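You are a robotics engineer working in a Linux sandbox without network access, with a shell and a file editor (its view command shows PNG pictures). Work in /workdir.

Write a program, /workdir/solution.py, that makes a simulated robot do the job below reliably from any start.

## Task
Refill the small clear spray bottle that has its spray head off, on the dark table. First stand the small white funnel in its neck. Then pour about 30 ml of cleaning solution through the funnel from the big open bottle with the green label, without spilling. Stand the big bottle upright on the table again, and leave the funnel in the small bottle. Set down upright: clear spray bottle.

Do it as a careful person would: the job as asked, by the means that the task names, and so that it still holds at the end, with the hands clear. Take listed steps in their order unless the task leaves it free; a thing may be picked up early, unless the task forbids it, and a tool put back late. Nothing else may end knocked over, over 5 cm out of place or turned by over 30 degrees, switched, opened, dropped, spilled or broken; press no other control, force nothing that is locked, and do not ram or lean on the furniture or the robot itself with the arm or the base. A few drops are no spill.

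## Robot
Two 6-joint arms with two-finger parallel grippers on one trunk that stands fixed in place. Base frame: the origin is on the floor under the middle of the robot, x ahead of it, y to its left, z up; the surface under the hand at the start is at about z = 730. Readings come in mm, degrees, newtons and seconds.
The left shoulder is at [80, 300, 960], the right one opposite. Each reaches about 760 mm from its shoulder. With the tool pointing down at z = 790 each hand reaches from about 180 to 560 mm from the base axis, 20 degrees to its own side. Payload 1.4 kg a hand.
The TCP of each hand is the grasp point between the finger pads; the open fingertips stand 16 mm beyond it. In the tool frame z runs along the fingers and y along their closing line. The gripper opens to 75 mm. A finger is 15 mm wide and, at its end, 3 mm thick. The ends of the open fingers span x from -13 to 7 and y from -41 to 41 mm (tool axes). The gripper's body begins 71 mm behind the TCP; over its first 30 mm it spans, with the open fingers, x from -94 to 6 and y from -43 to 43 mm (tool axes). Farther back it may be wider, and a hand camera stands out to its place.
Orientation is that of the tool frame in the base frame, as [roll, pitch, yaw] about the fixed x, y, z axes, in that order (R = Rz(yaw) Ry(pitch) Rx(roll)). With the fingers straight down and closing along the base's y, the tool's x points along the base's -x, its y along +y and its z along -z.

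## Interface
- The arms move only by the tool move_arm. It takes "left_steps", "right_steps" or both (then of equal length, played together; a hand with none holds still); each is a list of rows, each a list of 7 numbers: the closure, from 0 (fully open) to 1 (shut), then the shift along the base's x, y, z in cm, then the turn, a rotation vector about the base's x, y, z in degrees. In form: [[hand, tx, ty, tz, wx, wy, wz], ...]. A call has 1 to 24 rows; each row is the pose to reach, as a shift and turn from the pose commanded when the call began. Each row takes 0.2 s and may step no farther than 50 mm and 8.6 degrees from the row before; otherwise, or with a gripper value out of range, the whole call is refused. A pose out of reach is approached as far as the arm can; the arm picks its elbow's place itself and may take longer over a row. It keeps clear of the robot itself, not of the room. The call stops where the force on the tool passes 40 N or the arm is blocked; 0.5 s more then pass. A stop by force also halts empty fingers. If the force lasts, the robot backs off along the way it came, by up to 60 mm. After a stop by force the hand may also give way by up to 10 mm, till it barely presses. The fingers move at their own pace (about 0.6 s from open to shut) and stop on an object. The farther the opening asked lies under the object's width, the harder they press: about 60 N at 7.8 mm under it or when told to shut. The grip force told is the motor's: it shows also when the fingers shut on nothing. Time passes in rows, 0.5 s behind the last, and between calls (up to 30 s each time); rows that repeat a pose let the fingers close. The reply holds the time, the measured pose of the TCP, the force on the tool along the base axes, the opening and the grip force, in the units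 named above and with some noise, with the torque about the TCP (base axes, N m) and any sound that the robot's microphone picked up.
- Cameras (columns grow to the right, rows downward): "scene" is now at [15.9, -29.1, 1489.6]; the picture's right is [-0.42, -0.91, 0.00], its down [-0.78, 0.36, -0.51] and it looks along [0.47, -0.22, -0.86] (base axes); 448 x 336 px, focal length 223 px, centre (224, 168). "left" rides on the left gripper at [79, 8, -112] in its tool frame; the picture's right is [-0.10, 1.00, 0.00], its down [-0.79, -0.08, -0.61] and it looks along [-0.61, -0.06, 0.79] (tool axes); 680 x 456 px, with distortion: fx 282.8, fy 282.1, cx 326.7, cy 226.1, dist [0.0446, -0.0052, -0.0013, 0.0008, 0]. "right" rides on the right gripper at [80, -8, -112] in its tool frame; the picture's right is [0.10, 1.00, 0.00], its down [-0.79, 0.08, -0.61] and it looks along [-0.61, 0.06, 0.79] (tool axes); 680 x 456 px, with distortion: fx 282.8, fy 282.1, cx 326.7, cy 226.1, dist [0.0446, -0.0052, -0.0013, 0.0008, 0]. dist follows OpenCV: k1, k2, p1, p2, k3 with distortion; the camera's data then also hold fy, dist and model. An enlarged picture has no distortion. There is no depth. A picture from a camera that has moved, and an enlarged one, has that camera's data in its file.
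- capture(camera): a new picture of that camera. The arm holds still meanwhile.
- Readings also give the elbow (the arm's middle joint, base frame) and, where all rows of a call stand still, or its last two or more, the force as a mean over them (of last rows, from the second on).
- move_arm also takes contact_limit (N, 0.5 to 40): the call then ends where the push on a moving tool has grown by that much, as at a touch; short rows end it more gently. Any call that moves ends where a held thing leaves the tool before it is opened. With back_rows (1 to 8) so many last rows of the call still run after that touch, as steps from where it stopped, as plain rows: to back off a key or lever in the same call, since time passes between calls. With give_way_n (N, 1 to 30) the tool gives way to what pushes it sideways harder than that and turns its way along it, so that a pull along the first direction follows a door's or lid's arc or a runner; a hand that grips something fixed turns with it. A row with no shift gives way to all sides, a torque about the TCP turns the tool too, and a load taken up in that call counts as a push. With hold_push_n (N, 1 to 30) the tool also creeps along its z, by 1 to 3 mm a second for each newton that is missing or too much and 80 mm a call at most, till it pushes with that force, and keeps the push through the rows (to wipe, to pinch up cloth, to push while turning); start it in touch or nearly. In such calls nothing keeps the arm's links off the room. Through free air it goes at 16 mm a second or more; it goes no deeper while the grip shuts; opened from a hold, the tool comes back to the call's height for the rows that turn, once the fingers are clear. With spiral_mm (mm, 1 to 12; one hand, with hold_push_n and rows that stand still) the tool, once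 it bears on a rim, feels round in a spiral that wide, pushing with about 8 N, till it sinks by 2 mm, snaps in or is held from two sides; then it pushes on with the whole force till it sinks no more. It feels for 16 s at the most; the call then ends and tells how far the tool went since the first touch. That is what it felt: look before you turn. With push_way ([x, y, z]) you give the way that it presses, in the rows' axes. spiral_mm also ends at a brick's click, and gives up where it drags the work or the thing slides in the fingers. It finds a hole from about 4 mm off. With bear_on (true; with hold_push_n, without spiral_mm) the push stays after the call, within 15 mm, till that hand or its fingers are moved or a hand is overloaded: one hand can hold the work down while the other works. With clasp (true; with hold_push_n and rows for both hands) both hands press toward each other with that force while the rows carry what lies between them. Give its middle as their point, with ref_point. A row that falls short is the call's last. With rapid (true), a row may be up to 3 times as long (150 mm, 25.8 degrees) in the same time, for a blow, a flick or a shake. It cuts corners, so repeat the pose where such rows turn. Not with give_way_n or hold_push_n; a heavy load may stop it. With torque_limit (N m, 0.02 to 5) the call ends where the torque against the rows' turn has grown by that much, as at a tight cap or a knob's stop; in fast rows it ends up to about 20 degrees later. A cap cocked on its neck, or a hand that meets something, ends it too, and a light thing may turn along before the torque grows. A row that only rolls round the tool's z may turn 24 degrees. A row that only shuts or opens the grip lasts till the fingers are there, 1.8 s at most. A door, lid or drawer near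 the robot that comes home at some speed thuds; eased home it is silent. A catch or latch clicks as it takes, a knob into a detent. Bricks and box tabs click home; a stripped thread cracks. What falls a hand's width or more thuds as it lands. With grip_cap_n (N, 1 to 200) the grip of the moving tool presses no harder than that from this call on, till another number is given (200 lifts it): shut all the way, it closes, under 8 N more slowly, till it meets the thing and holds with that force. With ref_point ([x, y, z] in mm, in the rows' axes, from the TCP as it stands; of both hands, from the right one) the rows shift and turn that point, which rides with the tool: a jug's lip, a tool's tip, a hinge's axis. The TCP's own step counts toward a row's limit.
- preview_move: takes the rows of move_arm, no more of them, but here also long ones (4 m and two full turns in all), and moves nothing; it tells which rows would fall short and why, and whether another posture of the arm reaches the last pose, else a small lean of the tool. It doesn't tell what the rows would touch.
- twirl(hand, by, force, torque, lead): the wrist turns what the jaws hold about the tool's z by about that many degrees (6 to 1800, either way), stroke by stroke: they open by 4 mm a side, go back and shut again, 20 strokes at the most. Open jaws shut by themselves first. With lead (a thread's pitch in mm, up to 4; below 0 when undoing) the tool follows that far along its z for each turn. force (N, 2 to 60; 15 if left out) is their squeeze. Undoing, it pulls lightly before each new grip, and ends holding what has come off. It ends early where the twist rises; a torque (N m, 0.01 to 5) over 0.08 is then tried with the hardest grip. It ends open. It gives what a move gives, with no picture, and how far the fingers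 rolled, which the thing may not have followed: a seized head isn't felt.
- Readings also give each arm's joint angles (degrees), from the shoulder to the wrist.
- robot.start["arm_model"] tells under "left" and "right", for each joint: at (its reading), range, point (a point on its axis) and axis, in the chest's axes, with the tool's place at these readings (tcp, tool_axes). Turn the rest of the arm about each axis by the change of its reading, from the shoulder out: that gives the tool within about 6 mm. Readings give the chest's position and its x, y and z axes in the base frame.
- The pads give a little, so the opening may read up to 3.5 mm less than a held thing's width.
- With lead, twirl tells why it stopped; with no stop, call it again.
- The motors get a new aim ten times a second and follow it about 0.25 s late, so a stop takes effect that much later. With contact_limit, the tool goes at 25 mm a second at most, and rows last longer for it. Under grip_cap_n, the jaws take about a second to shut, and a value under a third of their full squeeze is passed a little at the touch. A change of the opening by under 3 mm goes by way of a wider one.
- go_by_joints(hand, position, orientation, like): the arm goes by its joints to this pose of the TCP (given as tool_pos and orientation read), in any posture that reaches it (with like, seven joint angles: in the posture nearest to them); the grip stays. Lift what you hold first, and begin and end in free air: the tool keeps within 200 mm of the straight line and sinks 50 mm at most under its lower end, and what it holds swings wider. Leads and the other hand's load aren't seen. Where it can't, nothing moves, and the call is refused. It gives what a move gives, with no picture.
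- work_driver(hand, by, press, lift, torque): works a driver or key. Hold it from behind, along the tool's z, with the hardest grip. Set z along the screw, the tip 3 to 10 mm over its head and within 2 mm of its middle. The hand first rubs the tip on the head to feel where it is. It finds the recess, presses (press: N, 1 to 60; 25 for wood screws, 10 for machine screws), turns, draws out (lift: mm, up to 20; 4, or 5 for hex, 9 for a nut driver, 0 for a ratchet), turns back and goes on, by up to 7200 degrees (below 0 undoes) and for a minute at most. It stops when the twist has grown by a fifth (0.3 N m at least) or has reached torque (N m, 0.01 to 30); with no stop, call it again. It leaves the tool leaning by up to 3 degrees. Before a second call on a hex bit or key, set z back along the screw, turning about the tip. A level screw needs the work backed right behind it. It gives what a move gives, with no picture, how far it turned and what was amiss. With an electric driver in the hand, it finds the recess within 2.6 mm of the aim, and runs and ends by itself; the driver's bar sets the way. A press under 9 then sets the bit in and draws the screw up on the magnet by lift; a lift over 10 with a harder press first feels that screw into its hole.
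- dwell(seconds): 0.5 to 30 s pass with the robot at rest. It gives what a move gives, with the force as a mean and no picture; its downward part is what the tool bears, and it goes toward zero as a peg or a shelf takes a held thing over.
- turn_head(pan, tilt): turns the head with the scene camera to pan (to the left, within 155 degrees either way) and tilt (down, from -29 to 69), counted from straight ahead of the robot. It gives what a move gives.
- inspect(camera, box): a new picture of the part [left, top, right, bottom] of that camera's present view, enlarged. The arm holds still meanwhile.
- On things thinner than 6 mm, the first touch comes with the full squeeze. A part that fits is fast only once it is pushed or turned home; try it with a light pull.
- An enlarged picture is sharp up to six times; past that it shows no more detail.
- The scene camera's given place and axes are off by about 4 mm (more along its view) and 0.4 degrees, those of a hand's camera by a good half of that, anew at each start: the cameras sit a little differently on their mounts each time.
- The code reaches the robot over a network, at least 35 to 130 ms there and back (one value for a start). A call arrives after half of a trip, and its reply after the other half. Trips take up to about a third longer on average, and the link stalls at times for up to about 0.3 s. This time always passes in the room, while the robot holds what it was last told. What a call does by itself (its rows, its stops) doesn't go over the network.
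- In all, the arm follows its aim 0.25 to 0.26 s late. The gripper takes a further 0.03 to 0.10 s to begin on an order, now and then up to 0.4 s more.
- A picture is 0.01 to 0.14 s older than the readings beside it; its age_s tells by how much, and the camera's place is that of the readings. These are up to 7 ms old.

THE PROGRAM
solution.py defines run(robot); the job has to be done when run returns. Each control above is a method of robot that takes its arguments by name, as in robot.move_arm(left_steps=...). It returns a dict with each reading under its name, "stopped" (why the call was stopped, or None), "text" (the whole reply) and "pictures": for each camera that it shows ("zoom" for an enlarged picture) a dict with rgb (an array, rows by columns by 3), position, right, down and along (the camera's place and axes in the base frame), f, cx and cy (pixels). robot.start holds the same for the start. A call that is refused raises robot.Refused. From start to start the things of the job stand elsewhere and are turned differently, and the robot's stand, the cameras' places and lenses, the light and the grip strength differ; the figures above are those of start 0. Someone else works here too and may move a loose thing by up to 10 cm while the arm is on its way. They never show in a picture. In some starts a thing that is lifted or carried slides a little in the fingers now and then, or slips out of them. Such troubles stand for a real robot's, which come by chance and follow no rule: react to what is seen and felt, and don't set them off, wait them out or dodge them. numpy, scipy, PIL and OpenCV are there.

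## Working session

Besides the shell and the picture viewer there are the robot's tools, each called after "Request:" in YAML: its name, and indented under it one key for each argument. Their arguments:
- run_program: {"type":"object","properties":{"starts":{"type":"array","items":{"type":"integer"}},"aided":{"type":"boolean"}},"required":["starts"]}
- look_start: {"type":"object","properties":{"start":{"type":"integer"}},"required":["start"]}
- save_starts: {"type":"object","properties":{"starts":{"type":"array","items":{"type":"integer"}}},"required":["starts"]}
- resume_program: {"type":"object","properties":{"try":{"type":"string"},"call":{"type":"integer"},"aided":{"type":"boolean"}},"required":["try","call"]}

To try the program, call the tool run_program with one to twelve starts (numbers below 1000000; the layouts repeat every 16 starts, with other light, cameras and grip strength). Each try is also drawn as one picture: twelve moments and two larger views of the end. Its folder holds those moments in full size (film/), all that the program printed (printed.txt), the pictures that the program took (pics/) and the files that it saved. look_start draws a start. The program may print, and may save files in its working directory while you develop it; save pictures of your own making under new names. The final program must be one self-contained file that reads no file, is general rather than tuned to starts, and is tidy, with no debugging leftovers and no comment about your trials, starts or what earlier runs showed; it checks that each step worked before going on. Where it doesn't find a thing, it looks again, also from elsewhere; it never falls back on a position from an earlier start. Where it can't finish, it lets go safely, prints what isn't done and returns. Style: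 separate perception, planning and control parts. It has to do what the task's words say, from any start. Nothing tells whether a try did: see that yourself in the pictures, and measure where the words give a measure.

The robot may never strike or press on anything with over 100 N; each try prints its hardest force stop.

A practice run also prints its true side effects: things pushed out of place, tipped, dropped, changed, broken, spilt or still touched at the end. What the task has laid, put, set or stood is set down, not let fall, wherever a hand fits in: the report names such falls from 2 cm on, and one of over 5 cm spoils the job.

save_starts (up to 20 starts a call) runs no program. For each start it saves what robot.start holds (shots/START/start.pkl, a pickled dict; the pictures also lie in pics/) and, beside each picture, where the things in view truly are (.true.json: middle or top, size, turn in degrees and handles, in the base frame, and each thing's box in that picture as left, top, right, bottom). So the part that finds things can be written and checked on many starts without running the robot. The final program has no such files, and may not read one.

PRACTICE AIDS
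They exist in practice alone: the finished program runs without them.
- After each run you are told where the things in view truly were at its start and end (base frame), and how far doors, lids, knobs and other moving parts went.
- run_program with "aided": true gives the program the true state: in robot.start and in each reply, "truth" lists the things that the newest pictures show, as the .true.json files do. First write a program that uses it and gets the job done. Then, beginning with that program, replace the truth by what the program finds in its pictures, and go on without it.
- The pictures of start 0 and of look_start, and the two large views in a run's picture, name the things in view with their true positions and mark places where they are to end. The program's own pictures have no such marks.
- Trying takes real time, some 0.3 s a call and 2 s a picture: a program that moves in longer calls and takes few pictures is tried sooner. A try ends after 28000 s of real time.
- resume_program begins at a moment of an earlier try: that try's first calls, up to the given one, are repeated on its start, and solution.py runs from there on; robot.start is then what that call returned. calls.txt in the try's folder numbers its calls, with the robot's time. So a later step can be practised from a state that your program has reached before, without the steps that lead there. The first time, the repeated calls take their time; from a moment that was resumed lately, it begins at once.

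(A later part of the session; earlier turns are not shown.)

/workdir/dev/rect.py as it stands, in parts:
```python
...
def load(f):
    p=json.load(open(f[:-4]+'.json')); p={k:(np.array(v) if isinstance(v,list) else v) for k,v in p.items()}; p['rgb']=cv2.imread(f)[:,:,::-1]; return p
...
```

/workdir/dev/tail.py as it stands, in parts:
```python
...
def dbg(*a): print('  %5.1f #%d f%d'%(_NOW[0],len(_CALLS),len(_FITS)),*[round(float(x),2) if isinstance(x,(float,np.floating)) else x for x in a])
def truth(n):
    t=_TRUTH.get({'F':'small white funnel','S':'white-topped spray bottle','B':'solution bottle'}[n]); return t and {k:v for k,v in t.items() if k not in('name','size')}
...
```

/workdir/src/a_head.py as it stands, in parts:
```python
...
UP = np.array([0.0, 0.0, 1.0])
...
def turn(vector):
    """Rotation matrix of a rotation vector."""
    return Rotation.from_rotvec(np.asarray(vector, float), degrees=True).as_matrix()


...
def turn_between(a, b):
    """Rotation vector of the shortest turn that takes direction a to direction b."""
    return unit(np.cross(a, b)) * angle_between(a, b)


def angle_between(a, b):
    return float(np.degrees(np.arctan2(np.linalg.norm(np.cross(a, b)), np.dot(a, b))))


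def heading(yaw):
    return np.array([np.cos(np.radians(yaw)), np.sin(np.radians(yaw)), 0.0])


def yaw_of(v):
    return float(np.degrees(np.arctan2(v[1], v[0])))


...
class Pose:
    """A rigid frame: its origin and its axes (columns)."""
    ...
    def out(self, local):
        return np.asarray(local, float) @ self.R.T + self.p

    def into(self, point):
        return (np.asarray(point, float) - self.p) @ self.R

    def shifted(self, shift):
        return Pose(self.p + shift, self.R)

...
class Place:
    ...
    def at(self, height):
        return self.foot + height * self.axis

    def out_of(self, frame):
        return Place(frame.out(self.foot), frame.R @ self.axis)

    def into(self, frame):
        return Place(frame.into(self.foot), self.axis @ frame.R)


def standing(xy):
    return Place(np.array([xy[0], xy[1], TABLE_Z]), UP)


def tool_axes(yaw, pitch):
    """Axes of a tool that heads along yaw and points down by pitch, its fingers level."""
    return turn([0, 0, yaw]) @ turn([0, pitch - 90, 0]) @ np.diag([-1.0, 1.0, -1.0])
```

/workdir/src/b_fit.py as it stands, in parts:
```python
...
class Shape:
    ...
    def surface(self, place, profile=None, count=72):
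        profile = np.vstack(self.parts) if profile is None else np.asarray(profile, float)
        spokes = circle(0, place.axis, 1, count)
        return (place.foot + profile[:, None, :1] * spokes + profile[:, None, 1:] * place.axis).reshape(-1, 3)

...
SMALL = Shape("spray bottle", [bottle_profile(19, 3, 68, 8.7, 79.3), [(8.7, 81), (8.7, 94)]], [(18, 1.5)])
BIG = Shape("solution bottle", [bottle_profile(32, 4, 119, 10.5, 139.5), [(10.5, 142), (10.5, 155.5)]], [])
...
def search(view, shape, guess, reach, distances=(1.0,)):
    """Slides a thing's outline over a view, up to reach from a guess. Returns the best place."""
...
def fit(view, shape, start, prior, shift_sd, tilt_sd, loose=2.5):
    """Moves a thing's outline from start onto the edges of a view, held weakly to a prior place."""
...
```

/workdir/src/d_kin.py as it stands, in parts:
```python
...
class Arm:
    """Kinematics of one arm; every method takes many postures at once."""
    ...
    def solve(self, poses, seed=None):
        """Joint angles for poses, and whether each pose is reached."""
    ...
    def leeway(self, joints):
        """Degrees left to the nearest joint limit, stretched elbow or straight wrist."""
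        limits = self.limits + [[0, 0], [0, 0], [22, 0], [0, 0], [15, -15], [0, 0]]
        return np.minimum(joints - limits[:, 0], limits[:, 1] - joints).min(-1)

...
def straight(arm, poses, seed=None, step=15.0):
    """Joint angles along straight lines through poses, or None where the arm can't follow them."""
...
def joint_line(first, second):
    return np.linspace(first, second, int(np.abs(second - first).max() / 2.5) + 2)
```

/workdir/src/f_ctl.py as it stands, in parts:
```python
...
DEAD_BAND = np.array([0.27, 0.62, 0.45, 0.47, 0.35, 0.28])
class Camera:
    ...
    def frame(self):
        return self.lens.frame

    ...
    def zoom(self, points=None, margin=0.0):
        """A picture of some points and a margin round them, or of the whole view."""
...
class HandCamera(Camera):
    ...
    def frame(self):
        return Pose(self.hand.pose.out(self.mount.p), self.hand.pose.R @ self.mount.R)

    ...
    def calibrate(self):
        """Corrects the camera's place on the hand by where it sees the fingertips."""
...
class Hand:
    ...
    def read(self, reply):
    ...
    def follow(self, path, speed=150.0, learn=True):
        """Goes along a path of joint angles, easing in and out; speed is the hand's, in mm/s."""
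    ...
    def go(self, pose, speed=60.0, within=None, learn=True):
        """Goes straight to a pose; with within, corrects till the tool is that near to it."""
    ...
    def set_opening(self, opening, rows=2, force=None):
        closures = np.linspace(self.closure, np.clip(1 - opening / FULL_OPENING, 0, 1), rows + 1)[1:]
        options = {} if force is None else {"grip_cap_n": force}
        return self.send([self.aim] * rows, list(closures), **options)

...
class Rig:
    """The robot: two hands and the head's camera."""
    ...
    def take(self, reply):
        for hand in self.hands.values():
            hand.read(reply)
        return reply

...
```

```bash
cd /workdir; cat dev/e4.py dev/tail.py dev/vis.py dev/build.sh dev/sf.py
```

```text
def look(camera,shape,guess,reach,tilt_sd=4,view=None):
    view=view or camera.zoom(shape.surface(guess,count=12),reach*0.8+3)
    d=np.linalg.norm(guess.at(shape.height/2)-view.frame.p)
    n=int(reach/d/0.04)
    start=search(view,shape,guess,reach,1+0.03*np.arange(-n,n+1))
    return fit(view,shape,start,guess,max(reach/2,5),tilt_sd)
def grasp_pose(place,height,R,pad):
    R=turn(turn_between(UP,place.axis))@R
    return Pose(place.at(height)-R@pad,R)
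def travel(hand,pose,speed=150):
    q,ok=hand.arm.solve([pose]); assert ok[0]; hand.follow(joint_line(hand.joints,q[0])[1:],speed)
def run(robot):
    rig=Rig(robot); h=rig.hands['right']
    F=standing(truth('F')['centre']); S=standing(truth('S')['centre'])
    travel(h,Pose(np.array([300,-250,1080.]),tool_axes(20,35)))
    m=h.camera.mount.p; print(h.camera.calibrate(),h.camera.mount.p-m)
    R=tool_axes(25,70); pad=np.array([-4,0,0.])
    travel(h,grasp_pose(F,57,R,pad).shifted([0,0,110]))
    reach=30
    for up in (60,25,0,0):
        s=look(h.camera,FUNNEL,F,reach); reach=8
        dbg('funnel',s.place.foot,np.degrees(s.place.axis[:2]),s.seen,s.match,'in tool',h.pose.into(s.place.at(57))); F=s.place
        want=grasp_pose(F,57,R,pad).shifted([0,0,up]); h.go(want,within=1.5); dbg('  err',h.pose.p-want.p,h.sag)
    s=look(h.camera,FUNNEL,F,reach); dbg('final in tool',h.pose.into(s.place.at(57)),s.seen,s.match)
    h.set_opening(58,2,force=12); h.set_opening(40,6); dbg(h.opening,h.grip_force)
    s=look(h.camera,FUNNEL,F,reach); dbg('closed in tool',h.pose.into(s.place.at(57)),s.place.into(h.pose).axis*57,s.seen,s.match,truth('F'))
    held=s.place.into(h.pose)
    h.go(h.pose.shifted([0,0,40]),40)
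    h.go(h.pose.shifted([0,0,90]),80)
    s=look(h.camera,FUNNEL,held.out_of(h.pose),6); held=s.place.into(h.pose); dbg('lifted in tool',held.at(57),held.axis*57,s.seen,s.match,truth('F'),h.opening,h.grip_force)
    S=Place(S.foot+F.foot-standing(truth('F')['centre']).foot*0-standing([412,-72]).foot,F.axis)
    reach=20
    for up in (35,15,6,6,2,-3,-8,-15,-21):
        now=held.out_of(h.pose)
        want=h.pose.turned(turn_between(now.axis,S.axis)*(1 if up>10 else 0),now.foot).shifted(S.at(94+up)-now.foot)
        h.go(want,within=1.0)
        now=held.out_of(h.pose)
        view=h.camera.zoom(np.vstack([FUNNEL.surface(now,count=12),SMALL.surface(S,count=12)]),reach*0.8)
        if up>0:
            f=fit(view,FUNNEL,now,now,3,3); now=f.place; held=now.into(h.pose)
        for part in FUNNEL.parts: view.hide(FUNNEL.surface(now,part,24),1)
        s=look(None,SMALL,S,reach,view=view); S=s.place; reach=6
        dbg(up,'tip-mouth',now.foot-S.at(94),'err',h.pose.p-want.p,'S',S.foot,np.degrees(S.axis[:2]),s.seen,s.match,f.match,truth('F'),truth('S')['centre'])
    h.set_opening(66,5); h.go(h.pose.shifted([0,0,60]),40)
    rig.head.zoom(SMALL.surface(standing([318,-72])),50); dbg(truth('F'),truth('S'))


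# ---- dev instrumentation ----
import pickle as _pk, time as _time, traceback as _tb, json as _json
np.set_printoptions(suppress=True,precision=1,linewidth=200)
_FITS=[]; _CALLS=[]; _TRUTH={}; _NOW=[0.0]; _VIEWS=[]
def _pack(view):
    if not hasattr(view,'_id'):
        view._id=len(_VIEWS)
        _VIEWS.append(dict(jpg=cv2.imencode('.jpg',view.rgb[:,:,::-1].astype('u1'),[cv2.IMWRITE_JPEG_QUALITY,96,cv2.IMWRITE_JPEG_SAMPLING_FACTOR,cv2.IMWRITE_JPEG_SAMPLING_FACTOR_444])[1],p=view.frame.p,R=view.frame.R,f=view.f,centre=view.centre,call=len(_CALLS),t=_NOW[0],cam=_CALLS[-1][1].get('camera') if _CALLS else None))
    _VIEWS[view._id]['hidden']=cv2.imencode('.png',view.hidden)[1]
    return view._id
_fit=fit
def fit(view,shape,start,prior,*a,**k):
    r=_fit(view,shape,start,prior,*a,**k)
    _FITS.append(dict(view=_pack(view),hidden=cv2.imencode('.png',view.hidden)[1],shape=shape.name,tips=getattr(shape,'points',None),start=(start.foot,start.axis),prior=(prior.foot,prior.axis),a=a,k=k,foot=r.place.foot,axis=r.place.axis,seen=r.seen,match=r.match,truth=dict(_TRUTH)))
    return r
_zoom=Camera.zoom
def _z(self,*a,**k):
    v=_zoom(self,*a,**k); _pack(v); return v
Camera.zoom=_z
class _Proxy:
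    def __init__(s,r): s._r=r; s.start=r.start; s.Refused=r.Refused; s._see(r.start)
    def _see(s,r):
        _NOW[0]=r.get('t',_NOW[0])
        for t in r.get('truth',[]): _TRUTH[t['name']]=t
    def __getattr__(s,n):
        def call(**k):
            r=getattr(s._r,n)(**k); s._see(r)
            _CALLS.append((n,k,{a:b for a,b in r.items() if a!='pictures'}))
            extra=[l for l in r['text'].split('\n') if not l.startswith(('left_','right_','chest','head','t:','taken')) and 'joints allow' not in l and 'times; it has' not in l]
            if extra or r['stopped']: print('   [%d %s]'%(len(_CALLS),n),r['stopped'],extra)
            return r
        return call
def dbg(*a): print('  %5.1f #%d f%d'%(_NOW[0],len(_CALLS),len(_FITS)),*[round(float(x),2) if isinstance(x,(float,np.floating)) else x for x in a])
def truth(n):
    t=_TRUTH.get({'F':'small white funnel','S':'white-topped spray bottle','B':'solution bottle'}[n]); return t and {k:v for k,v in t.items() if k not in('name','size')}
_run=run
def run(robot):
    t0=_time.time()
    try: _run(_Proxy(robot))
    except Exception: print(_tb.format_exc())
    _pk.dump(dict(fits=_FITS,views=_VIEWS,calls=_CALLS,start={a:b for a,b in robot.start.items() if a!='pictures'}),open('log.pkl','wb'))
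    print('real %.0f cpu %.0f'%(_time.time()-t0,_time.process_time()))
import json,pickle,glob,os,sys,time
exec(''.join(open(f).read() for f in sorted(glob.glob('/workdir/src/[a-y]_*.py'))))
np.set_printoptions(suppress=True,precision=2,linewidth=200)
def loadpic(f):
    p=json.load(open(f[:-4]+'.json')); p['rgb']=cv2.imread(f)[:,:,::-1]; return p
def draw(view,items,gain=1.6,label=''):
    im=np.clip(view.rgb[:,:,::-1]*gain,0,255).astype('u1').copy()
    im[view.hidden>0]=im[view.hidden>0]//2+np.uint8([40,0,0])
    for shape,place,col in items:
        P,N=shape.outline(view,place)
        for u in view.project(P):
            if np.abs(u).max()<3000: cv2.circle(im,(int(u[0]*16),int(u[1]*16)),14,col,-1,cv2.LINE_AA,4)
    cv2.putText(im,label,(3,14),0,0.5,(0,255,255),1)
    return im
def mont(ims,cols,w=600,out='/workdir/dev/m.png'):
    h=int(max(i.shape[0]*w/i.shape[1] for i in ims)); r=[]
    for i in ims:
        i=cv2.resize(i,(w,int(i.shape[0]*w/i.shape[1])),interpolation=cv2.INTER_AREA if i.shape[1]>w else cv2.INTER_CUBIC); r.append(np.pad(i,((0,h-i.shape[0]),(0,0),(0,0))))
    while len(r)%cols: r.append(np.zeros_like(r[0]))
    cv2.imwrite(out,np.vstack([np.hstack(r[i:i+cols]) for i in range(0,len(r),cols)]))
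SH={s.name:s for s in list(globals().values()) if isinstance(s,Shape)}
def loadlog(run):
    d=glob.glob(f'/workdir/runs/{int(run):03d}_*')[0]; return pickle.load(open(d+'/log.pkl','rb'))
def getview(L,i,hidden=None):
    d=L['views'][i]; R=d['R']
    v=View(dict(rgb=cv2.imdecode(d['jpg'],1)[:,:,::-1],position=d['p'],right=R[:,0],down=R[:,1],along=R[:,2],f=d['f'],cx=d['centre'][0]+.5,cy=d['centre'][1]+.5))
    v.hidden=cv2.imdecode(d['hidden'] if hidden is None else hidden,0); return v
def fitshape(F):
    if F['shape']=='fingertips':
        s=Fingertips.__new__(Fingertips); s.points=F['tips']; s.place=Place(s.points.mean(0),UP); return s
    return SH[F['shape']]
def showfits(L,idx,gain=1.5):
    ims=[]
    for i in idx:
        F=L['fits'][i]; v=getview(L,F['view'],F['hidden'])
        ims.append(draw(v,[(fitshape(F),Place(F['foot'],F['axis']),(0,0,255))],gain,'f%d v%d t%.0f seen %.2f match %.2f'%(i,F['view'],L['views'][F['view']]['t'],F['seen'],F['match'])))
    return ims
#!/bin/bash
# build.sh [extra files...] : dev build.  build.sh final : the clean program
cd /workdir
if [ "$1" = final ]; then cat src/[a-y]_*.py > solution.py; else cat src/[a-y]_*.py "$@" dev/tail.py > solution.py; fi
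python3 -m py_compile solution.py && wc -l solution.py
# sf.py run cols width idx...  : show fits (idx) or views (vN)
exec(open('/workdir/dev/vis.py').read())
L=loadlog(sys.argv[1]); ims=[]
for a in sys.argv[4:]:
    if a[0]=='v':
        v=getview(L,int(a[1:])); v.hidden[:]=0; ims.append(draw(v,[],1.3,a+' t%.0f'%L['views'][int(a[1:])]['t']))
    else: ims+=showfits(L,[int(a)])
mont(ims,int(sys.argv[2]),int(sys.argv[3]))
```

View /workdir/start0/pics/000_scene.png

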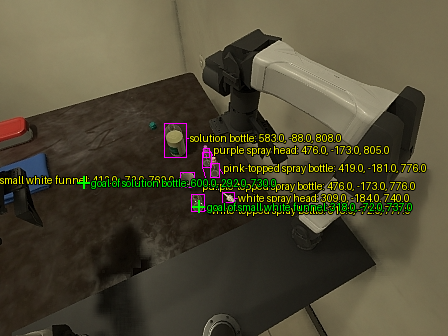

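```bash
cd /workdir; ls runs/006_start0 runs/006_start0/film | head -60; cat runs/006_start0/printed.txt | cut -c1-400; tail -5 runs/006_start0/calls.txt | cut -c1-200; cat shots/0/pics/000_scene.true.json | head -c 3000
```

```text
runs/006_start0:
calls.txt
film
film.png
log.pkl
pics
printed.txt
solution.py

runs/006_start0/film:
00_0s.png
01_8s.png
02_20s.png
03_27s.png
04_34s.png
05_40s.png
06_50s.png
07_57s.png
08_63s.png
09_68s.png
10_79s.png
11_79s.png
True [-0.1  1.8 -1. ]
    7.6 #4 f2 funnel [416.  -64.3 733.7] [-1.5 -0.7] 1.0 1.0 in tool [29.7  5.9 99.4]
   12.2 #7 f2   err [-1.1 -0.5 -0.5] [ 0.1  0.1  0.1  0.   0.1 -0.1]
   12.2 #8 f3 funnel [414.9 -64.5 733.9] [-1.6 -0.7] 1.0 1.0 in tool [17.7  0.6 55.2]
   17.6 #12 f3   err [-1.4 -1.2 -0.5] [-0.1 -0.  -0.   0.4  0.  -0.1]
   17.6 #13 f4 funnel [414.7 -66.6 733.5] [-1.4 -0.8] 1.0 0.99 in tool [ 4.2 -1.5 23.5]
   22.9 #17 f4   err [-4.6 -1.5 -3.1] [ 0.   0.1 -0.1  0.5 -0.1 -0.1]
   22.9 #18 f5 funnel [412.8 -65.1 733.8] [-1.5 -0.7] 1.0 0.96 in tool [-8.6  1.6 -2. ]
   24.3 #19 f5   err [ 0.4  0.7 -0.5] [ 0.1  0.1 -0.1  0.3 -0.1  0.1]
   24.3 #20 f6 final in tool [-3.8 -0.7 -0.8] 1.0 0.99
   29.1 #22 f6 50.6 11.6
   29.1 #23 f7 closed in tool [-2.1 -0.1 -0.6] [-21.2  -0.2 -52.9] 0.73 0.9 {'centre': [411.0, -72.0, 760.0], 'yaw': 173.0, 'tilt': 0, 'foot_top_z': [730.0, 790.0]}
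   34.0 #26 f8 lifted in tool [-2.5 -0.   0.2] [-21.5  -0.1 -52.8] 0.73 0.88 {'centre': [409.0, -73.0, 889.0], 'yaw': 173.0, 'tilt': 0, 'foot_top_z': [859.0, 919.0]} 50.6 11.8
   40.6 #31 f10 35 tip-mouth [ 0.1  0.  28.8] err [ 0.7  1.6 -1.7] S [320.1 -63.2 738.5] [-2.7 -1.2] 0.93 0.77 0.87 {'centre': [316.0, -73.0, 888.0], 'yaw': 173.0, 'tilt': 2, 'foot_top_z': [857.0, 919.0]} [318.0, -72.0, 777.0]
   43.5 #34 f12 15 tip-mouth [-0.5  1.2 14.4] err [ 0.2 -0.3 -0.4] S [320.5 -64.5 738.4] [-2.8 -1.4] 0.98 0.68 0.89 {'centre': [314.0, -72.0, 873.0], 'yaw': 174.0, 'tilt': 3, 'foot_top_z': [841.0, 905.0]} [318.0, -72.0, 777.0]
   45.1 #36 f14 6 tip-mouth [0.3 0.4 5.8] err [-0.5  0.3 -0.5] S [319.7 -64.6 738.4] [-3.2 -1.6] 0.96 0.66 0.87 {'centre': [314.0, -74.0, 865.0], 'yaw': 174.0, 'tilt': 3, 'foot_top_z': [833.0, 896.0]} [318.0, -72.0, 777.0]
   50.1 #41 f16 6 tip-mouth [-0.2  0.5  6. ] err [-0.9  1.2  0.8] S [319.2 -63.4 739.2] [-3.5 -1.9] 0.95 0.71 0.9 {'centre': [313.0, -74.0, 865.0], 'yaw': 174.0, 'tilt': 3, 'foot_top_z': [833.0, 897.0]} [318.0, -72.0, 777.0]
   54.9 #46 f18 2 tip-mouth [-2.3 -0.9  1. ] err [-2.4 -0.6 -1.3] S [318.5 -63.4 739. ] [-3.6 -1.9] 0.95 0.71 0.89 {'centre': [310.0, -75.0, 860.0], 'yaw': 174.0, 'tilt': 3, 'foot_top_z': [828.0, 892.0]} [318.0, -72.0, 777.0]
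   58.8 #50 f19 -3 tip-mouth [-0.5  0.4 -3.5] err [ 0.3 -0.2 -0.5] S [319.1 -64.1 739. ] [-3.5 -1.9] 0.95 0.69 0.89 {'centre': [313.0, -74.0, 855.0], 'yaw': 174.0, 'tilt': 3, 'foot_top_z': [824.0, 887.0]} [318.0, -72.0, 777.0]
   63.8 #55 f20 -8 tip-mouth [ 4.3  3.7 -3.8] err [2.5 1.6 2.7] S [319.2 -65.5 737.6] [-3.9 -1.9] 0.95 0.62 0.89 {'centre': [315.0, -72.0, 854.0], 'yaw': 174.0, 'tilt': 1, 'foot_top_z': [824.0, 885.0]} [317.0, -72.0, 777.0]
   69.0 #60 f21 -15 tip-mouth [  2.5   0.9 -13.7] err [ 1.8 -0.3  0.3] S [319.3 -66.1 736.6] [-3.6 -1.8] 0.95 0.75 0.89 {'centre': [313.0, -76.0, 843.0], 'yaw': 174.0, 'tilt': 1, 'foot_top_z': [812.0, 873.0]} [315.0, -74.0, 778.0]
   74.0 #65 f22 -21 tip-mouth [  3.2   1.2 -20. ] err [1.8 0.7 0.8] S [319.3 -66.2 736.4] [-3.5 -1.4] 0.94 0.72 0.89 {'centre': [313.0, -75.0, 837.0], 'yaw': 174.0, 'tilt': 1, 'foot_top_z': [806.0, 867.0]} [316.0, -74.0, 778.0]
   78.9 #68 f22 {'centre': [317.0, -73.0, 828.0], 'yaw': 179.0, 'tilt': 5, 'foot_top_z': [796.0, 861.0]} {'centre': [317.0, -73.0, 777.0], 'yaw': -177.0, 'tilt': 0, 'foot_top_z': [730.0, 824.0]}
real 167 cpu 8
64 74.0 s move_arm
65 74.1 s inspect
66 76.0 s move_arm
67 78.9 s move_arm
68 79.1 s inspect
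{"time_s": 0.0, "things": [{"name": "small white funnel", "centre": [412.0, -72.0, 760.0], "size": [52.0, 52.0, 60.0], "yaw": 173.0, "tilt": 0, "foot_top_z": [730.0, 790.0], "box": [180, 172, 194, 187]}, {"name": "white-topped spray bottle", "centre": [318.0, -72.0, 777.0], "size": [38.0, 38.0, 94.0], "yaw": -176.0, "tilt": 0, "foot_top_z": [730.0, 824.0], "box": [191, 194, 204, 211]}, {"name": "solution bottle", "centre": [583.0, -88.0, 808.0], "size": [64.0, 64.0, 156.0], "yaw": 130.0, "tilt": 0, "foot_top_z": [730.0, 885.0], "box": [164, 123, 186, 157]}, {"name": "dark table", "top": [600.0, 292.0, 730.0], "size": [860.0, 1200.0], "yaw": 180.0}, {"name": "pink spray button", "centre": [419.0, -181.0, 837.0], "handles": [[419.0, -181.0, 843.0]], "moves": "slides", "axis": [0.0, 0.0, -1.0], "now": -0.0, "shut_open": [0.0, 5.0]}, {"name": "pink spray head", "centre": [419.0, -181.0, 805.0], "size": [21.0, 21.0, 51.0], "yaw": -140.0, "tilt": 0, "foot_top_z": [780.0, 831.0]}, {"name": "purple spray button", "centre": [476.0, -173.0, 837.0], "handles": [[476.0, -173.0, 843.0]], "moves": "slides", "axis": [0.0, 0.0, -1.0], "now": -0.0, "shut_open": [0.0, 5.0]}, {"name": "white spray button", "centre": [280.0, -197.0, 740.0], "handles": [[275.0, -199.0, 740.0]], "moves": "slides", "axis": [0.91, 0.41, 0.0], "now": -0.0, "shut_open": [0.0, 5.0]}, {"name": "white spray head", "centre": [309.0, -184.0, 740.0], "size": [21.0, 21.0, 51.0], "yaw": 115.0, "tilt": 90, "foot_top_z": [727.0, 753.0], "box": [222, 192, 234, 202]}, {"name": "purple spray head", "centre": [476.0, -173.0, 805.0], "size": [21.0, 21.0, 51.0], "yaw": -30.0, "tilt": 0, "foot_top_z": [780.0, 831.0], "box": [203, 148, 209, 157]}, {"name": "pink-topped spray bottle", "centre": [419.0, -181.0, 776.0], "size": [32.0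, 32.0, 92.0], "yaw": -140.0, "tilt": 0, "foot_top_z": [730.0, 822.0], "box": [210, 163, 219, 177]}, {"name": "dip tube of the white head", "centre": [356.0, -164.0, 736.0], "moves": "turns", "axis": [-0.4, 0.88, -0.26], "pivot": [332.0, -173.0, 740.0], "now": 0.1, "shut_open": [-32.0, 32.0]}, {"name": "dip tube of the pink head", "centre": [422.0, -179.0, 756.0], "moves": "turns", "axis": [0.5, -0.87, 0.0], "pivot": [419.0, -181.0, 780.0], "now": -0.1, "shut_open": [-32.0, 32.0]}, {"name": "purple-topped spray bottle", "centre": [476.0, -173.0, 776.0], "size": [32.0, 32.0, 92.0], "yaw": -30.0, "tilt": 0, "foot_top_z": [730.0, 822.0], "box": [202, 152, 211, 167]}, {"name": "dip tube of the purple head", "centre": [472.0, -175.0, 756.0], "moves": "turns", "axis": [-0.34, 0.94, 0.0], "pivot": [476.0, -173.0, 780.0], "now": -0.1, "shut_open": [-32.0, 32.0]}, {"name": "blue spray button", "centre": [470.0, 650.0, 837.0], "handles": [[470.0, 650.0, 843.0]], "moves": "slides", "axis": [0.0, 0.0, -1.0], "now": -0.0, "shut_open": [0.0, 5.0]}]}
```

```bash
cd /workdir; cat > dev/t5.py <<'EOF'
exec(open('/workdir/dev/vis.py').read())
def layout(n):
    st=pickle.load(open(f'/workdir/shots/{n}/start.pkl','rb')); T={}
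    for f in glob.glob(f'/workdir/shots/{n}/pics/*.true.json'):
        for t in json.load(open(f))['things']: T[t['name']]=t
    return st,T
def pour_pose(F,grip,yaw,psi,tilt,height=30,before=5):
    # bottle place
    way=heading(yaw); ax=np.cross(UP,way)
    Rb=turn(tilt*ax)@turn([0,0,yaw-psi])
    lip_local=turn([0,0,psi])@np.array([10.5,0,155.5])
    lip=F+UP*height-way*before
    fr=Pose(lip-Rb@lip_local,Rb)
    return Pose(fr.out(grip.p),Rb@grip.R)
for n in range(16):
    st,T=layout(n)
    S=np.array(T['white-topped spray bottle']['centre']); F=np.array([S[0],S[1],858.])
    side='left' if n in(3,12) else 'right'
    arm=Arm(st,side)
    grip=Pose(np.array([0,0,78.]),tool_axes(0,22))
    print(n,S[:2],side, 'radial yaw %.0f'%yaw_of(F-arm.base))
    for psi in (-60,-30,0,30,60):
        yaws=np.arange(-120,181,15); ok=np.ones(len(yaws),bool); lw=np.full(len(yaws),99.)
        for tilt in (50,75,90):
            q,r=arm.solve([pour_pose(F,grip,y,psi,tilt,30+max(0,75-tilt)*2) for y in yaws]); ok&=r; lw=np.minimum(lw,arm.leeway(q))
        print('   psi %3d'%psi,' '.join('%3d'%l if o else '  .' for l,o in zip(lw,ok)))
    if n==0: print('          ',' '.join('%3d'%y for y in yaws))
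EOF
python3 dev/t5.py
```

```text
0 [318. -72.] right radial yaw 41
   psi -60   .   .   0  11  13  15  19  13  10  16   .   .   .   .   .   .   .   .   .   .   .
   psi -30   .   .   .   3  18  36  40  36  32  20  10   2   .   .   .   .   .   .   .   .   .
   psi   0   .   .   .   .   3  17  24  18  14  11   9   8   9  12  16  21  25  10   .   .   .
   psi  30   .   .   .   .   .   .   .   .   .   .   .   5  14  26  36  37  40  27  11   .   .
   psi  60   .   .   .   .   .   .   .   .   .   .   .   .   5  12  10  17  17  14  14   6   .
           -120 -105 -90 -75 -60 -45 -30 -15   0  15  30  45  60  75  90 105 120 135 150 165 180
1 [ 403. -244.] right radial yaw 9
   psi -60   1  12  14  16  21  12  11  12   .   .   .   .   .   .   .   .   .   .   .   .   .
   psi -30   .   5  21  39  39  36  30  18   8   0   .   .   .   .   .   .   .   .   .   .   .
   psi   0   .   .   5  20  23  17  13  10   8   8   9  12  16  21  23   8   .   .   .   .   .
   psi  30   .   .   .   .   .   .   .   .   .   6  15  27  36  38  41  25   8   .   .   .   .
   psi  60   .   .   .   .   .   .   .   .   .   .   7  12  11  19  17  14  14   4   .   .   .
2 [422. -76.] right radial yaw 32
   psi -60   .   .   8  18  28  32  18  11  12   .   .   .   .   .   .   .   .   .   .   .   .
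   psi -30   .   .   .  13  29  42  37  32  16   2   .   .   .   .   .   .   .   .   .   .   .
   psi   0   .   .   .   0  12  17   9   3   .   .   .   .   .   2   8  15  14   3   .   .   .
   psi  30   .   .   .   .   .   .   .   .   .   .   .   .  13  28  37  41  33  16   1   .   .
   psi  60   .   .   .   .   .   .   .   .   .   .   .   .  13  10  16  29  31  20  10   0   .
3 [451.   3.] left radial yaw -37
   psi -60  35  25  14  10   .   .   .   .   .   .   .   .   .   .   .   .   .   .   .   .   .
   psi -30  38  39  30  11   .   .   .   .   .   .   .   .   .   .   .   .   .   .   .   .   .
   psi   0   3   .   .   .   .   .   .   .   .   .   .   3   .   .   .   .   .   .   .   .   .
   psi  30   .   .   .   .   .   .   .   .  11  29  39  39  22   7   .   .   .   .   .   .   .
   psi  60   .   .   .   .   .   .   .   .  10  14  24  35  24  15   5   .   .   .   .   .   .
4 [ 494. -319.] right radial yaw -3
   psi -60  11  21  32  28  16  10  11   .   .   .   .   .   .   .   .   .   .   .   .   .   .
   psi -30   2  17  33  41  37  26  11   .   .   .   .   .   .   .   .   .   .   .   .   .   .
   psi   0   .   3  13  13   6   0   .   .   .   .   .   2   8  15  10   .   .   .   .   .   .
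   psi  30   .   .   .   .   .   .   .   .   .   1  16  32  38  43  28  12   .   .   .   .   .
   psi  60   .   .   .   .   .   .   .   .   .   .  11  11  19  33  28  17   8   .   .   .   .
5 [ 468. -337.] right radial yaw -5
   psi -60  13  22  31  25  14  10   8   .   .   .   .   .   .   .   .   .   .   .   .   .   .
   psi -30   5  20  37  39  36  26  12   0   .   .   .   .   .   .   .   .   .   .   .   .   .
   psi   0   .   6  18  16   9   4   1   .   .   0   3   8  14  21  11   .   .   .   .   .   .
   psi  30   .   .   .   .   .   .   .   .   .   8  21  36  38  42  25   9   .   .   .   .   .
   psi  60   .   .   .   .   .   .   .   .   .   0  11  12  21  31  26  16   6   .   .   .   .
6 [ 242. -213.] right radial yaw 26
   psi -60   .   .   .   .   .   .   7  16  15   6   0   .   .   .   .   .   .   .   .   .   .
   psi -30   .   .   .   8  14  15  18  18  21  16  12   9   8   7   8   2   .   .   .   .   .
   psi   0   .   .   .   .   9  23  24  21  19  18  17  18  20  23  27  14   1   .   .   .   .
   psi  30   .   .   .   .   .   6   7   7   8  11  15  19  19  18  16  14  13   .   .   .   .
   psi  60   .   .   .   .   .   .   .   .   .   .   4  11  19  10   1   .   .   .   .   .   .
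7 [399. -62.] right radial yaw 35
   psi -60   .   .   6  16  26  32  21  12  11   0   .   .   .   .   .   .   .   .   .   .   .
   psi -30   .   .   .   9  25  42  38  36  21   7   .   .   .   .   .   .   .   .   .   .   .
   psi   0   .   .   .   .  11  20  13   7   2   .   .   .   0   3   8  15  18   6   .   .   .
   psi  30   .   .   .   .   .   .   .   .   .   .   .   .  11  26  36  40  37  20   4   .   .
   psi  60   .   .   .   .   .   .   .   .   .   .   .   .   8  10  14  25  32  22  13   3   .
8 [416. -78.] right radial yaw 32
   psi -60   .   .   8  18  28  32  18  11  12   .   .   .   .   .   .   .   .   .   .   .   .
   psi -30   .   .   .  12  28  42  37  32  17   4   .   .   .   .   .   .   .   .   .   .   .
   psi   0   .   .   .   0  13  18  11   5   0   .   .   .   .   3   9  16  15   3   .   .   .
   psi  30   .   .   .   .   .   .   .   .   .   .   .   0  13  28  37  41  33  16   1   .   .
   psi  60   .   .   .   .   .   .   .   .   .   .   .   .  13  10  16  28  31  20  11   0   .
9 [ 481. -194.] right radial yaw 14
   psi -60   0  10  20  30  30  17  10  12   .   .   .   .   .   .   .   .   .   .   .   .   .
   psi -30   .   0  15  32  41  37  28  12   .   .   .   .   .   .   .   .   .   .   .   .   .
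   psi   0   .   .   2  12  14   6   0   .   .   .   .   .   1   7  15  11   1   .   .   .   .
   psi  30   .   .   .   .   .   .   .   .   .   .   0  14  30  37  42  30  14   .   .   .   .
   psi  60   .   .   .   .   .   .   .   .   .   .   .  12  11  18  32  29  18   9   .   .   .
10 [ 537. -253.] right radial yaw 6
   psi -60   6  16  25  37  23  13  10   .   .   .   .   .   .   .   .   .   .   .   .   .   .
   psi -30   .   9  24  41  39  29  11   .   .   .   .   .   .   .   .   .   .   .   .   .   .
   psi   0   .   .   .   7   .   .   .   .   .   .   .   .   .   .   5   .   .   .   .   .   .
   psi  30   .   .   .   .   .   .   .   .   .   .   .  16  34  40  37  20   5   .   .   .   .
   psi  60   .   .   .   .   .   .   .   .   .   .   .  10  15  26  34  23  13   4   .   .   .
11 [564. -82.] right radial yaw 23
   psi -60   .   5  14  23  34  26  15  10   .   .   .   .   .   .   .   .   .   .   .   .   .
   psi -30   .   .   6  21  37  37  17   .   .   .   .   .   .   .   .   .   .   .   .   .   .
   psi   0   .   .   .   .   .   .   .   .   .   .   .   .   .   .   .   .   .   .   .   .   .
   psi  30   .   .   .   .   .   .   .   .   .   .   .   .   .  14  35  39  23   8   .   .   .
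   psi  60   .   .   .   .   .   .   .   .   .   .   .   .  10  14  25  35  25  15   6   .   .
12 [483.  66.] left radial yaw -29
   psi -60  29  33  19  11  11   .   .   .   .   .   .   .   .   .   .   .   .   .   .   .   .
   psi -30  29  42  37  23   5   .   .   .   .   .   .   .   .   .   .   .   .   .   .   .   .
   psi   0   .   2   .   .   .   .   .   .   .   .   .   1   .   .   .   .   .   .   .   .   .
   psi  30   .   .   .   .   .   .   .   .   2  21  37  41  31  15   1   .   .   .   .   .   .
   psi  60   .   .   .   .   .   .   .   .   8  11  18  30  30  20  11   1   .   .   .   .   .
13 [496. -96.] right radial yaw 25
   psi -60   .   4  13  22  33  27  15  10   .   .   .   .   .   .   .   .   .   .   .   .   .
   psi -30   .   .   5  19  36  40  34  16   .   .   .   .   .   .   .   .   .   .   .   .   .
   psi   0   .   .   .   .   4   .   .   .   .   .   .   .   .   .   .   5   .   .   .   .   .
   psi  30   .   .   .   .   .   .   .   .   .   .   .   .  10  28  38  42  25   9   .   .   .
   psi  60   .   .   .   .   .   .   .   .   .   .   .   .  10  12  22  37  26  16   7   .   .
14 [ 515. -209.] right radial yaw 11
   psi -60   2  12  21  32  28  16  10   5   .   .   .   .   .   .   .   .   .   .   .   .   .
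   psi -30   .   3  18  34  40  37  21   4   .   .   .   .   .   .   .   .   .   .   .   .   .
   psi   0   .   .   .   8   5   .   .   .   .   .   .   .   .   1  10   2   .   .   .   .   .
   psi  30   .   .   .   .   .   .   .   .   .   .   .  12  29  38  43  26  11   .   .   .   .
   psi  60   .   .   .   .   .   .   .   .   .   .   .  11  12  21  35  27  17   7   .   .   .
15 [ 409. -364.] right radial yaw -10
   psi -60  15  16  19  19  11  12   5   .   .   .   .   .   .   .   .   .   .   .   .   .   .
   psi -30  10  26  42  38  36  26  14   4   .   .   .   .   .   .   .   .   .   .   .   .   .
   psi   0   .  10  25  20  15  11   8   7   7   9  12  17  23  19   4   .   .   .   .   .   .
   psi  30   .   .   .   .   .   .   .   0   8  18  31  36  39  37  19   4   .   .   .   .   .
   psi  60   .   .   .   .   .   .   .   .   .  13  10  13  22  18  16  11   1   .   .   .   .
```

```bash
cd /workdir
cat > dev/e6.py <<'EOF'

def look(camera,shape,guess,reach,tilt_sd=4,view=None):
    view=view or camera.zoom(shape.surface(guess,count=12),reach*0.8+3)
    d=np.linalg.norm(guess.at(shape.height/2)-view.frame.p)
    n=int(reach/d/0.04)
    start=search(view,shape,guess,reach,1+0.03*np.arange(-n,n+1))
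    return fit(view,shape,start,guess,max(reach/2,5),tilt_sd)
def grasp_pose(place,height,R,pad):
    R=turn(turn_between(UP,place.axis))@R
    return Pose(place.at(height)-R@pad,R)
def travel(hand,pose,speed=150):
    q,ok=hand.arm.solve([pose]); assert ok[0]; hand.follow(joint_line(hand.joints,q[0])[1:],speed)
def pour_pose(F,grip,yaw,psi,tilt,height=30,before=5):
    way=heading(yaw); ax=np.cross(UP,way)
    Rb=turn(tilt*ax)@turn([0,0,yaw-psi])
    lip_local=turn([0,0,psi])@np.array([10.5,0,155.5])
    lip=F+UP*height-way*before
    fr=Pose(lip-Rb@lip_local,Rb)
    return Pose(fr.out(grip.p),Rb@grip.R)
def resumed(robot,run,n,call):
    import pickle,glob
    now=robot.start; print('resume keys',list(now))
    robot.start=pickle.load(open(f'/workdir/shots/{n}/start.pkl','rb'))
    L=pickle.load(open(glob.glob(f'/workdir/runs/{run:03d}_*')[0]+'/log.pkl','rb'))
    robot.start.update(L['start'])
    rig=Rig(robot)
    for name,k,r in L['calls'][:call]:
        if name=='move_arm':
            for s,h in rig.hands.items():
                if s+'_steps' in k:
                    row=k[s+'_steps'][-1]; h.aim=Pose(h.aim.p+10*np.array(row[1:4]),turn(row[4:])@h.aim.R); h.closure=row[0]
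            rig.take(r)
    for h in rig.hands.values(): h.aim_joints=h.arm.solve([h.aim],h.joints)[0][0]
    return rig
def run(robot):
    DEAD_BAND[:]=[.17,.45,.3,.25,.22,.2]
    rig=resumed(robot,6,0,67); h=rig.hands['right']; o=rig.hands['left']
    h.go(h.pose.shifted([0,0,70]),80)
    h.set_opening(75)
    travel(h,Pose(np.array([300,-250,1080.]),tool_axes(20,35)))
    m=h.camera.mount.p; print(h.camera.calibrate(),h.camera.mount.p-m)
    B=standing([583,-88]); S=standing([317,-73])
    R=tool_axes(-8,25); pad=np.array([-3,0,2.]); H=80
    g=grasp_pose(B,H,R,pad)
    travel(h,g.shifted(-55*R[:,2]+[0,0,130]))
    reach=25
    for back in (55,55,35,0,0):
        s=look(h.camera,BIG,B,reach); reach=8
        dbg('big',s.place.foot,np.degrees(s.place.axis[:2]),s.seen,s.match,'in tool',h.pose.into(s.place.at(H))); B=s.place
        want=grasp_pose(B,H,R,pad); want=want.shifted(-back*want.R[:,2]); h.go(want,learn=back>40); dbg('  err',h.pose.p-want.p,h.sag)
    h.set_opening(68,2,force=30); h.set_opening(50,6); dbg(h.opening,h.grip_force,h.force,truth('B'))
    s=look(h.camera,BIG,B,reach); held=s.place.into(h.pose); dbg('closed',held.at(H),held.axis*57,s.seen,s.match)
    p0=h.pose
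    h.go(p0.shifted([0,0,30]),30); dbg(h.pose.p-p0.p,h.force,h.sag)
    h.go(p0.shifted([0,0,150]),80); dbg(h.pose.p-p0.p,h.force,h.sag)
    s=look(h.camera,BIG,held.out_of(h.pose),reach); held=s.place.into(h.pose); dbg('lifted',held.at(H),held.axis*57,s.seen,s.match,truth('B'),h.opening,h.grip_force)
    # observer
    target=S.at(95); best=None
    for az in range(20,150,10):
        Rl=tool_axes(az+180,42); cam=target+300*(heading(az)*np.cos(np.radians(30))+UP*0.5)
        pose=Pose(cam-Rl@o.camera.mount.p,Rl); q,ok=o.arm.solve([pose]); print(az,ok,o.arm.leeway(q))
        if ok[0] and o.arm.leeway(q)[0]>8 and (best is None or abs(az-90)>best[0]): best=(abs(az-90),pose)
    travel(o,best[1])
    F=S.at(128); grip=Pose(np.array([0,0,H])-tool_axes(0,25)@pad,tool_axes(0,25))
    yaw,psi=90,30
    travel(h,pour_pose(F,grip,yaw,psi,0,185,75),100)
    def shots(tag):
        pts=np.vstack([SMALL.surface(S,count=8),S.at(200)[None]])
        o.camera.zoom(pts,15); rig.head.zoom(pts,15)
        dbg(tag,'v',len(_VIEWS)-2,truth('B'),truth('S'),truth('F'),h.force)
    path=[pour_pose(F,grip,yaw,psi,t,hh,b) for t,hh,b in [(20,165,55),(40,120,30),(55,75,15),(65,45,8)]]
    h.follow(straight(h.arm,[h.pose]+path,h.joints)[1:],80)
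    shots(65)
    for t in (68,70,72,73,74,75,76,77,78,79,80):
        want=pour_pose(F,grip,yaw,psi,t,36,6); h.go(want,20,learn=False)
        rig.take(robot.dwell(seconds=1.0))
        dbg('tilt read',angle_between(h.pose.R@grip.R[2],UP),h.pose.p-want.p)
        shots(t)
    for k in range(3):
        rig.take(robot.dwell(seconds=2.0)); shots('wait')
    h.go(pour_pose(F,grip,yaw,psi,65,45,8),40); shots('back')
    rig.take(robot.dwell(seconds=3.0)); shots('end')
EOF
dev/build.sh dev/e6.py
```

```text
847 solution.py
```

Request:
resume_program:
  try: "006_start0"
  call: 67
  aided: true

```text
start 0: the program ran to its end; ended at 194 s after 87 calls; force stops 0; side effects: solution bottle tipped; solution bottle is still touched; picture: runs/008_start0/film.png
truly, at the start (base frame, mm): small white funnel middle [412.0, -72.0, 760.0], turned 173.0 degrees; white-topped spray bottle middle [318.0, -72.0, 777.0], turned -176.0 degrees; solution bottle middle [583.0, -88.0, 808.0], turned 130.0 degrees; dark table top [600.0, 292.0, 730.0], turned 180.0 degrees; pink spray button middle [419.0, -181.0, 837.0], slid to -0.0 (shut 0.0, open 5.0); pink spray head middle [419.0, -181.0, 805.0], turned -140.0 degrees; purple spray button middle [476.0, -173.0, 837.0], slid to -0.0 (shut 0.0, open 5.0); white spray button middle [280.0, -197.0, 740.0], slid to -0.0 (shut 0.0, open 5.0); white spray head middle [309.0, -184.0, 740.0], turned 115.0 degrees; purple spray head middle [476.0, -173.0, 805.0], turned -30.0 degrees; pink-topped spray bottle middle [419.0, -181.0, 776.0], turned -140.0 degrees; dip tube of the white head middle [356.0, -164.0, 736.0], turned to 0.1 degrees (shut -32.0, open 32.0); dip tube of the pink head middle [422.0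, -179.0, 756.0], turned to -0.1 degrees (shut -32.0, open 32.0); purple-topped spray bottle middle [476.0, -173.0, 776.0], turned -30.0 degrees; dip tube of the purple head middle [472.0, -175.0, 756.0], turned to -0.1 degrees (shut -32.0, open 32.0); blue spray button middle [470.0, 650.0, 837.0], slid to -0.0 (shut 0.0, open 5.0)
truly, at the end (base frame, mm): small white funnel middle [318.0, -72.0, 828.0], turned -178.0 degrees; white-topped spray bottle middle [318.0, -72.0, 777.0], turned -176.0 degrees; solution bottle middle [317.0, -164.0, 878.0], turned -172.0 degrees; dark table top [600.0, 292.0, 730.0], turned 180.0 degrees; pink spray button middle [419.0, -181.0, 837.0], slid to -0.0 (shut 0.0, open 5.0); pink spray head middle [419.0, -181.0, 805.0], turned -140.0 degrees; white spray head middle [309.0, -184.0, 740.0], turned 115.0 degrees; dip tube of the white head middle [356.0, -164.0, 736.0], turned to 0.1 degrees (shut -32.0, open 32.0); white spray button middle [280.0, -197.0, 740.0], slid to -0.0 (shut 0.0, open 5.0); pink-topped spray bottle middle [419.0, -181.0, 776.0], turned -140.0 degrees; dip tube of the pink head middle [422.0, -179.0, 756.0], turned to -0.1 degrees (shut -32.0, open 32.0); purple spray button middle [476.0, -173.0, 837.0], slid to -0.0 (shut 0.0, open 5.0); purple spray head middle [476.0, -173.0, 805.0], turned -30.0 degrees; purple-topped spray bottle middle [476.0, -173.0, 776.0], turned -30.0 degrees; dip tube of the purple head middle [472.0, -175.0, 756.0], turned to -0.1 degrees (shut -32.0, open 32.0)
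truly, parts that move: pink spray button slides from 0 (shut) to 5 (open) mm: -0 at the start, -0 to -0 on the way, -0 at the end; purple spray button slides from 0 (shut) to 5 (open) mm: -0 at the start, -0 to -0 on the way, -0 at the end; white spray button slides from 0 (shut) to 5 (open) mm: -0 at the start, -0 to -0 on the way, -0 at the end; dip tube of the white head turns from -32 (shut) to 32 (open) degrees: 0.1 at the start, 0.1 to 0.1 on the way, 0.1 at the end; dip tube of the pink head turns from -32 (shut) to 32 (open) degrees: -0.1 at the start, -0.1 to -0.1 on the way, -0.1 at the end; dip tube of the purple head turns from -32 (shut) to 32 (open) degrees: -0.1 at the start, -0.1 to -0.1 on the way, -0.1 at the end; blue spray button slides from 0 (shut) to 5 (open) mm: -0 at the start, -0 to -0 on the way, -0 at the end; flip lid of the solution bottle turns from 0 (shut) to 150 (open) degrees: -0 at the start, -0 to -0 on the way, -0 at the end
{'centre': [318.0, -72.0, 777.0], 'yaw': -176.0, 'tilt': 0, 'foot_top_z': [730.0, 824.0]} {'centre': [318.0, -72.0, 828.0], 'yaw': -178.0, 'tilt': 3, 'foot_top_z': [796.0, 860.0]} [-0.9 -1.9 -2.8]
  171.8 #66 f8 tilt read 76.4 [ 1.5  7.8 -2.6]
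  171.8 #68 f8 79 v 28 {'centre': [318.0, -163.0, 888.0], 'yaw': -176.0, 'tilt': 75, 'foot_top_z': [829.0, 947.0]} {'centre': [318.0, -72.0, 777.0], 'yaw': -176.0, 'tilt': 0, 'foot_top_z': [730.0, 824.0]} {'centre': [318.0, -72.0, 828.0], 'yaw': -178.0, 'tilt': 3, 'foot_top_z': [796.0, 860.0]} [-1.2 -3.2 -3.3]
  176.2 #70 f8 tilt read 77.45 [ 1.8  8.4 -3.2]
  176.2 #72 f8 80 v 30 {'centre': [318.0, -162.0, 889.0], 'yaw': -176.0, 'tilt': 76, 'foot_top_z': [830.0, 947.0]} {'centre': [318.0, -72.0, 777.0], 'yaw': -176.0, 'tilt': 0, 'foot_top_z': [730.0, 824.0]} {'centre': [318.0, -72.0, 828.0], 'yaw': -178.0, 'tilt': 3, 'foot_top_z': [796.0, 860.0]} [-2.5 -2.1 -4.3]
  179.2 #75 f8 wait v 32 {'centre': [318.0, -162.0, 889.0], 'yaw': -176.0, 'tilt': 76, 'foot_top_z': [831.0, 947.0]} {'centre': [318.0, -72.0, 777.0], 'yaw': -176.0, 'tilt': 0, 'foot_top_z': [730.0, 824.0]} {'centre': [318.0, -72.0, 828.0], 'yaw': -178.0, 'tilt': 3, 'foot_top_z': [796.0, 860.0]} [-1.5 -2.4 -1.9]
  182.4 #78 f8 wait v 34 {'centre': [319.0, -162.0, 889.0], 'yaw': -176.0, 'tilt': 76, 'foot_top_z': [831.0, 947.0]} {'centre': [318.0, -72.0, 777.0], 'yaw': -176.0, 'tilt': 0, 'foot_top_z': [730.0, 824.0]} {'centre': [318.0, -72.0, 828.0], 'yaw': -178.0, 'tilt': 3, 'foot_top_z': [796.0, 860.0]} [-0.9 -1.4 -3.8]
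  185.5 #81 f8 wait v 36 {'centre': [319.0, -162.0, 889.0], 'yaw': -176.0, 'tilt': 76, 'foot_top_z': [831.0, 947.0]} {'centre': [318.0, -72.0, 777.0], 'yaw': -176.0, 'tilt': 0, 'foot_top_z': [730.0, 824.0]} {'centre': [318.0, -72.0, 828.0], 'yaw': -178.0, 'tilt': 3, 'foot_top_z': [796.0, 860.0]} [-1.9 -2.2 -3. ]
  189.2 #84 f8 back v 38 {'centre': [317.0, -163.0, 878.0], 'yaw': -172.0, 'tilt': 62, 'foot_top_z': [806.0, 950.0]} {'centre': [318.0, -72.0, 777.0], 'yaw': -176.0, 'tilt': 0, 'foot_top_z': [730.0, 824.0]} {'centre': [318.0, -72.0, 828.0], 'yaw': -178.0, 'tilt': 3, 'foot_top_z': [796.0, 860.0]} [ 1.4  4.3 -3.5]
  193.3 #87 f8 end v 40 {'centre': [317.0, -164.0, 878.0], 'yaw': -172.0, 'tilt': 62, 'foot_top_z': [806.0, 950.0]} {'centre': [318.0, -72.0, 777.0], 'yaw': -176.0, 'tilt': 0, 'foot_top_z': [730.0, 824.0]} {'centre': [318.0, -72.0, 828.0], 'yaw': -178.0, 'tilt': 3, 'foot_top_z': [796.0, 860.0]} [ 0.8  2.3 -3.1]
real 450 cpu 6
```

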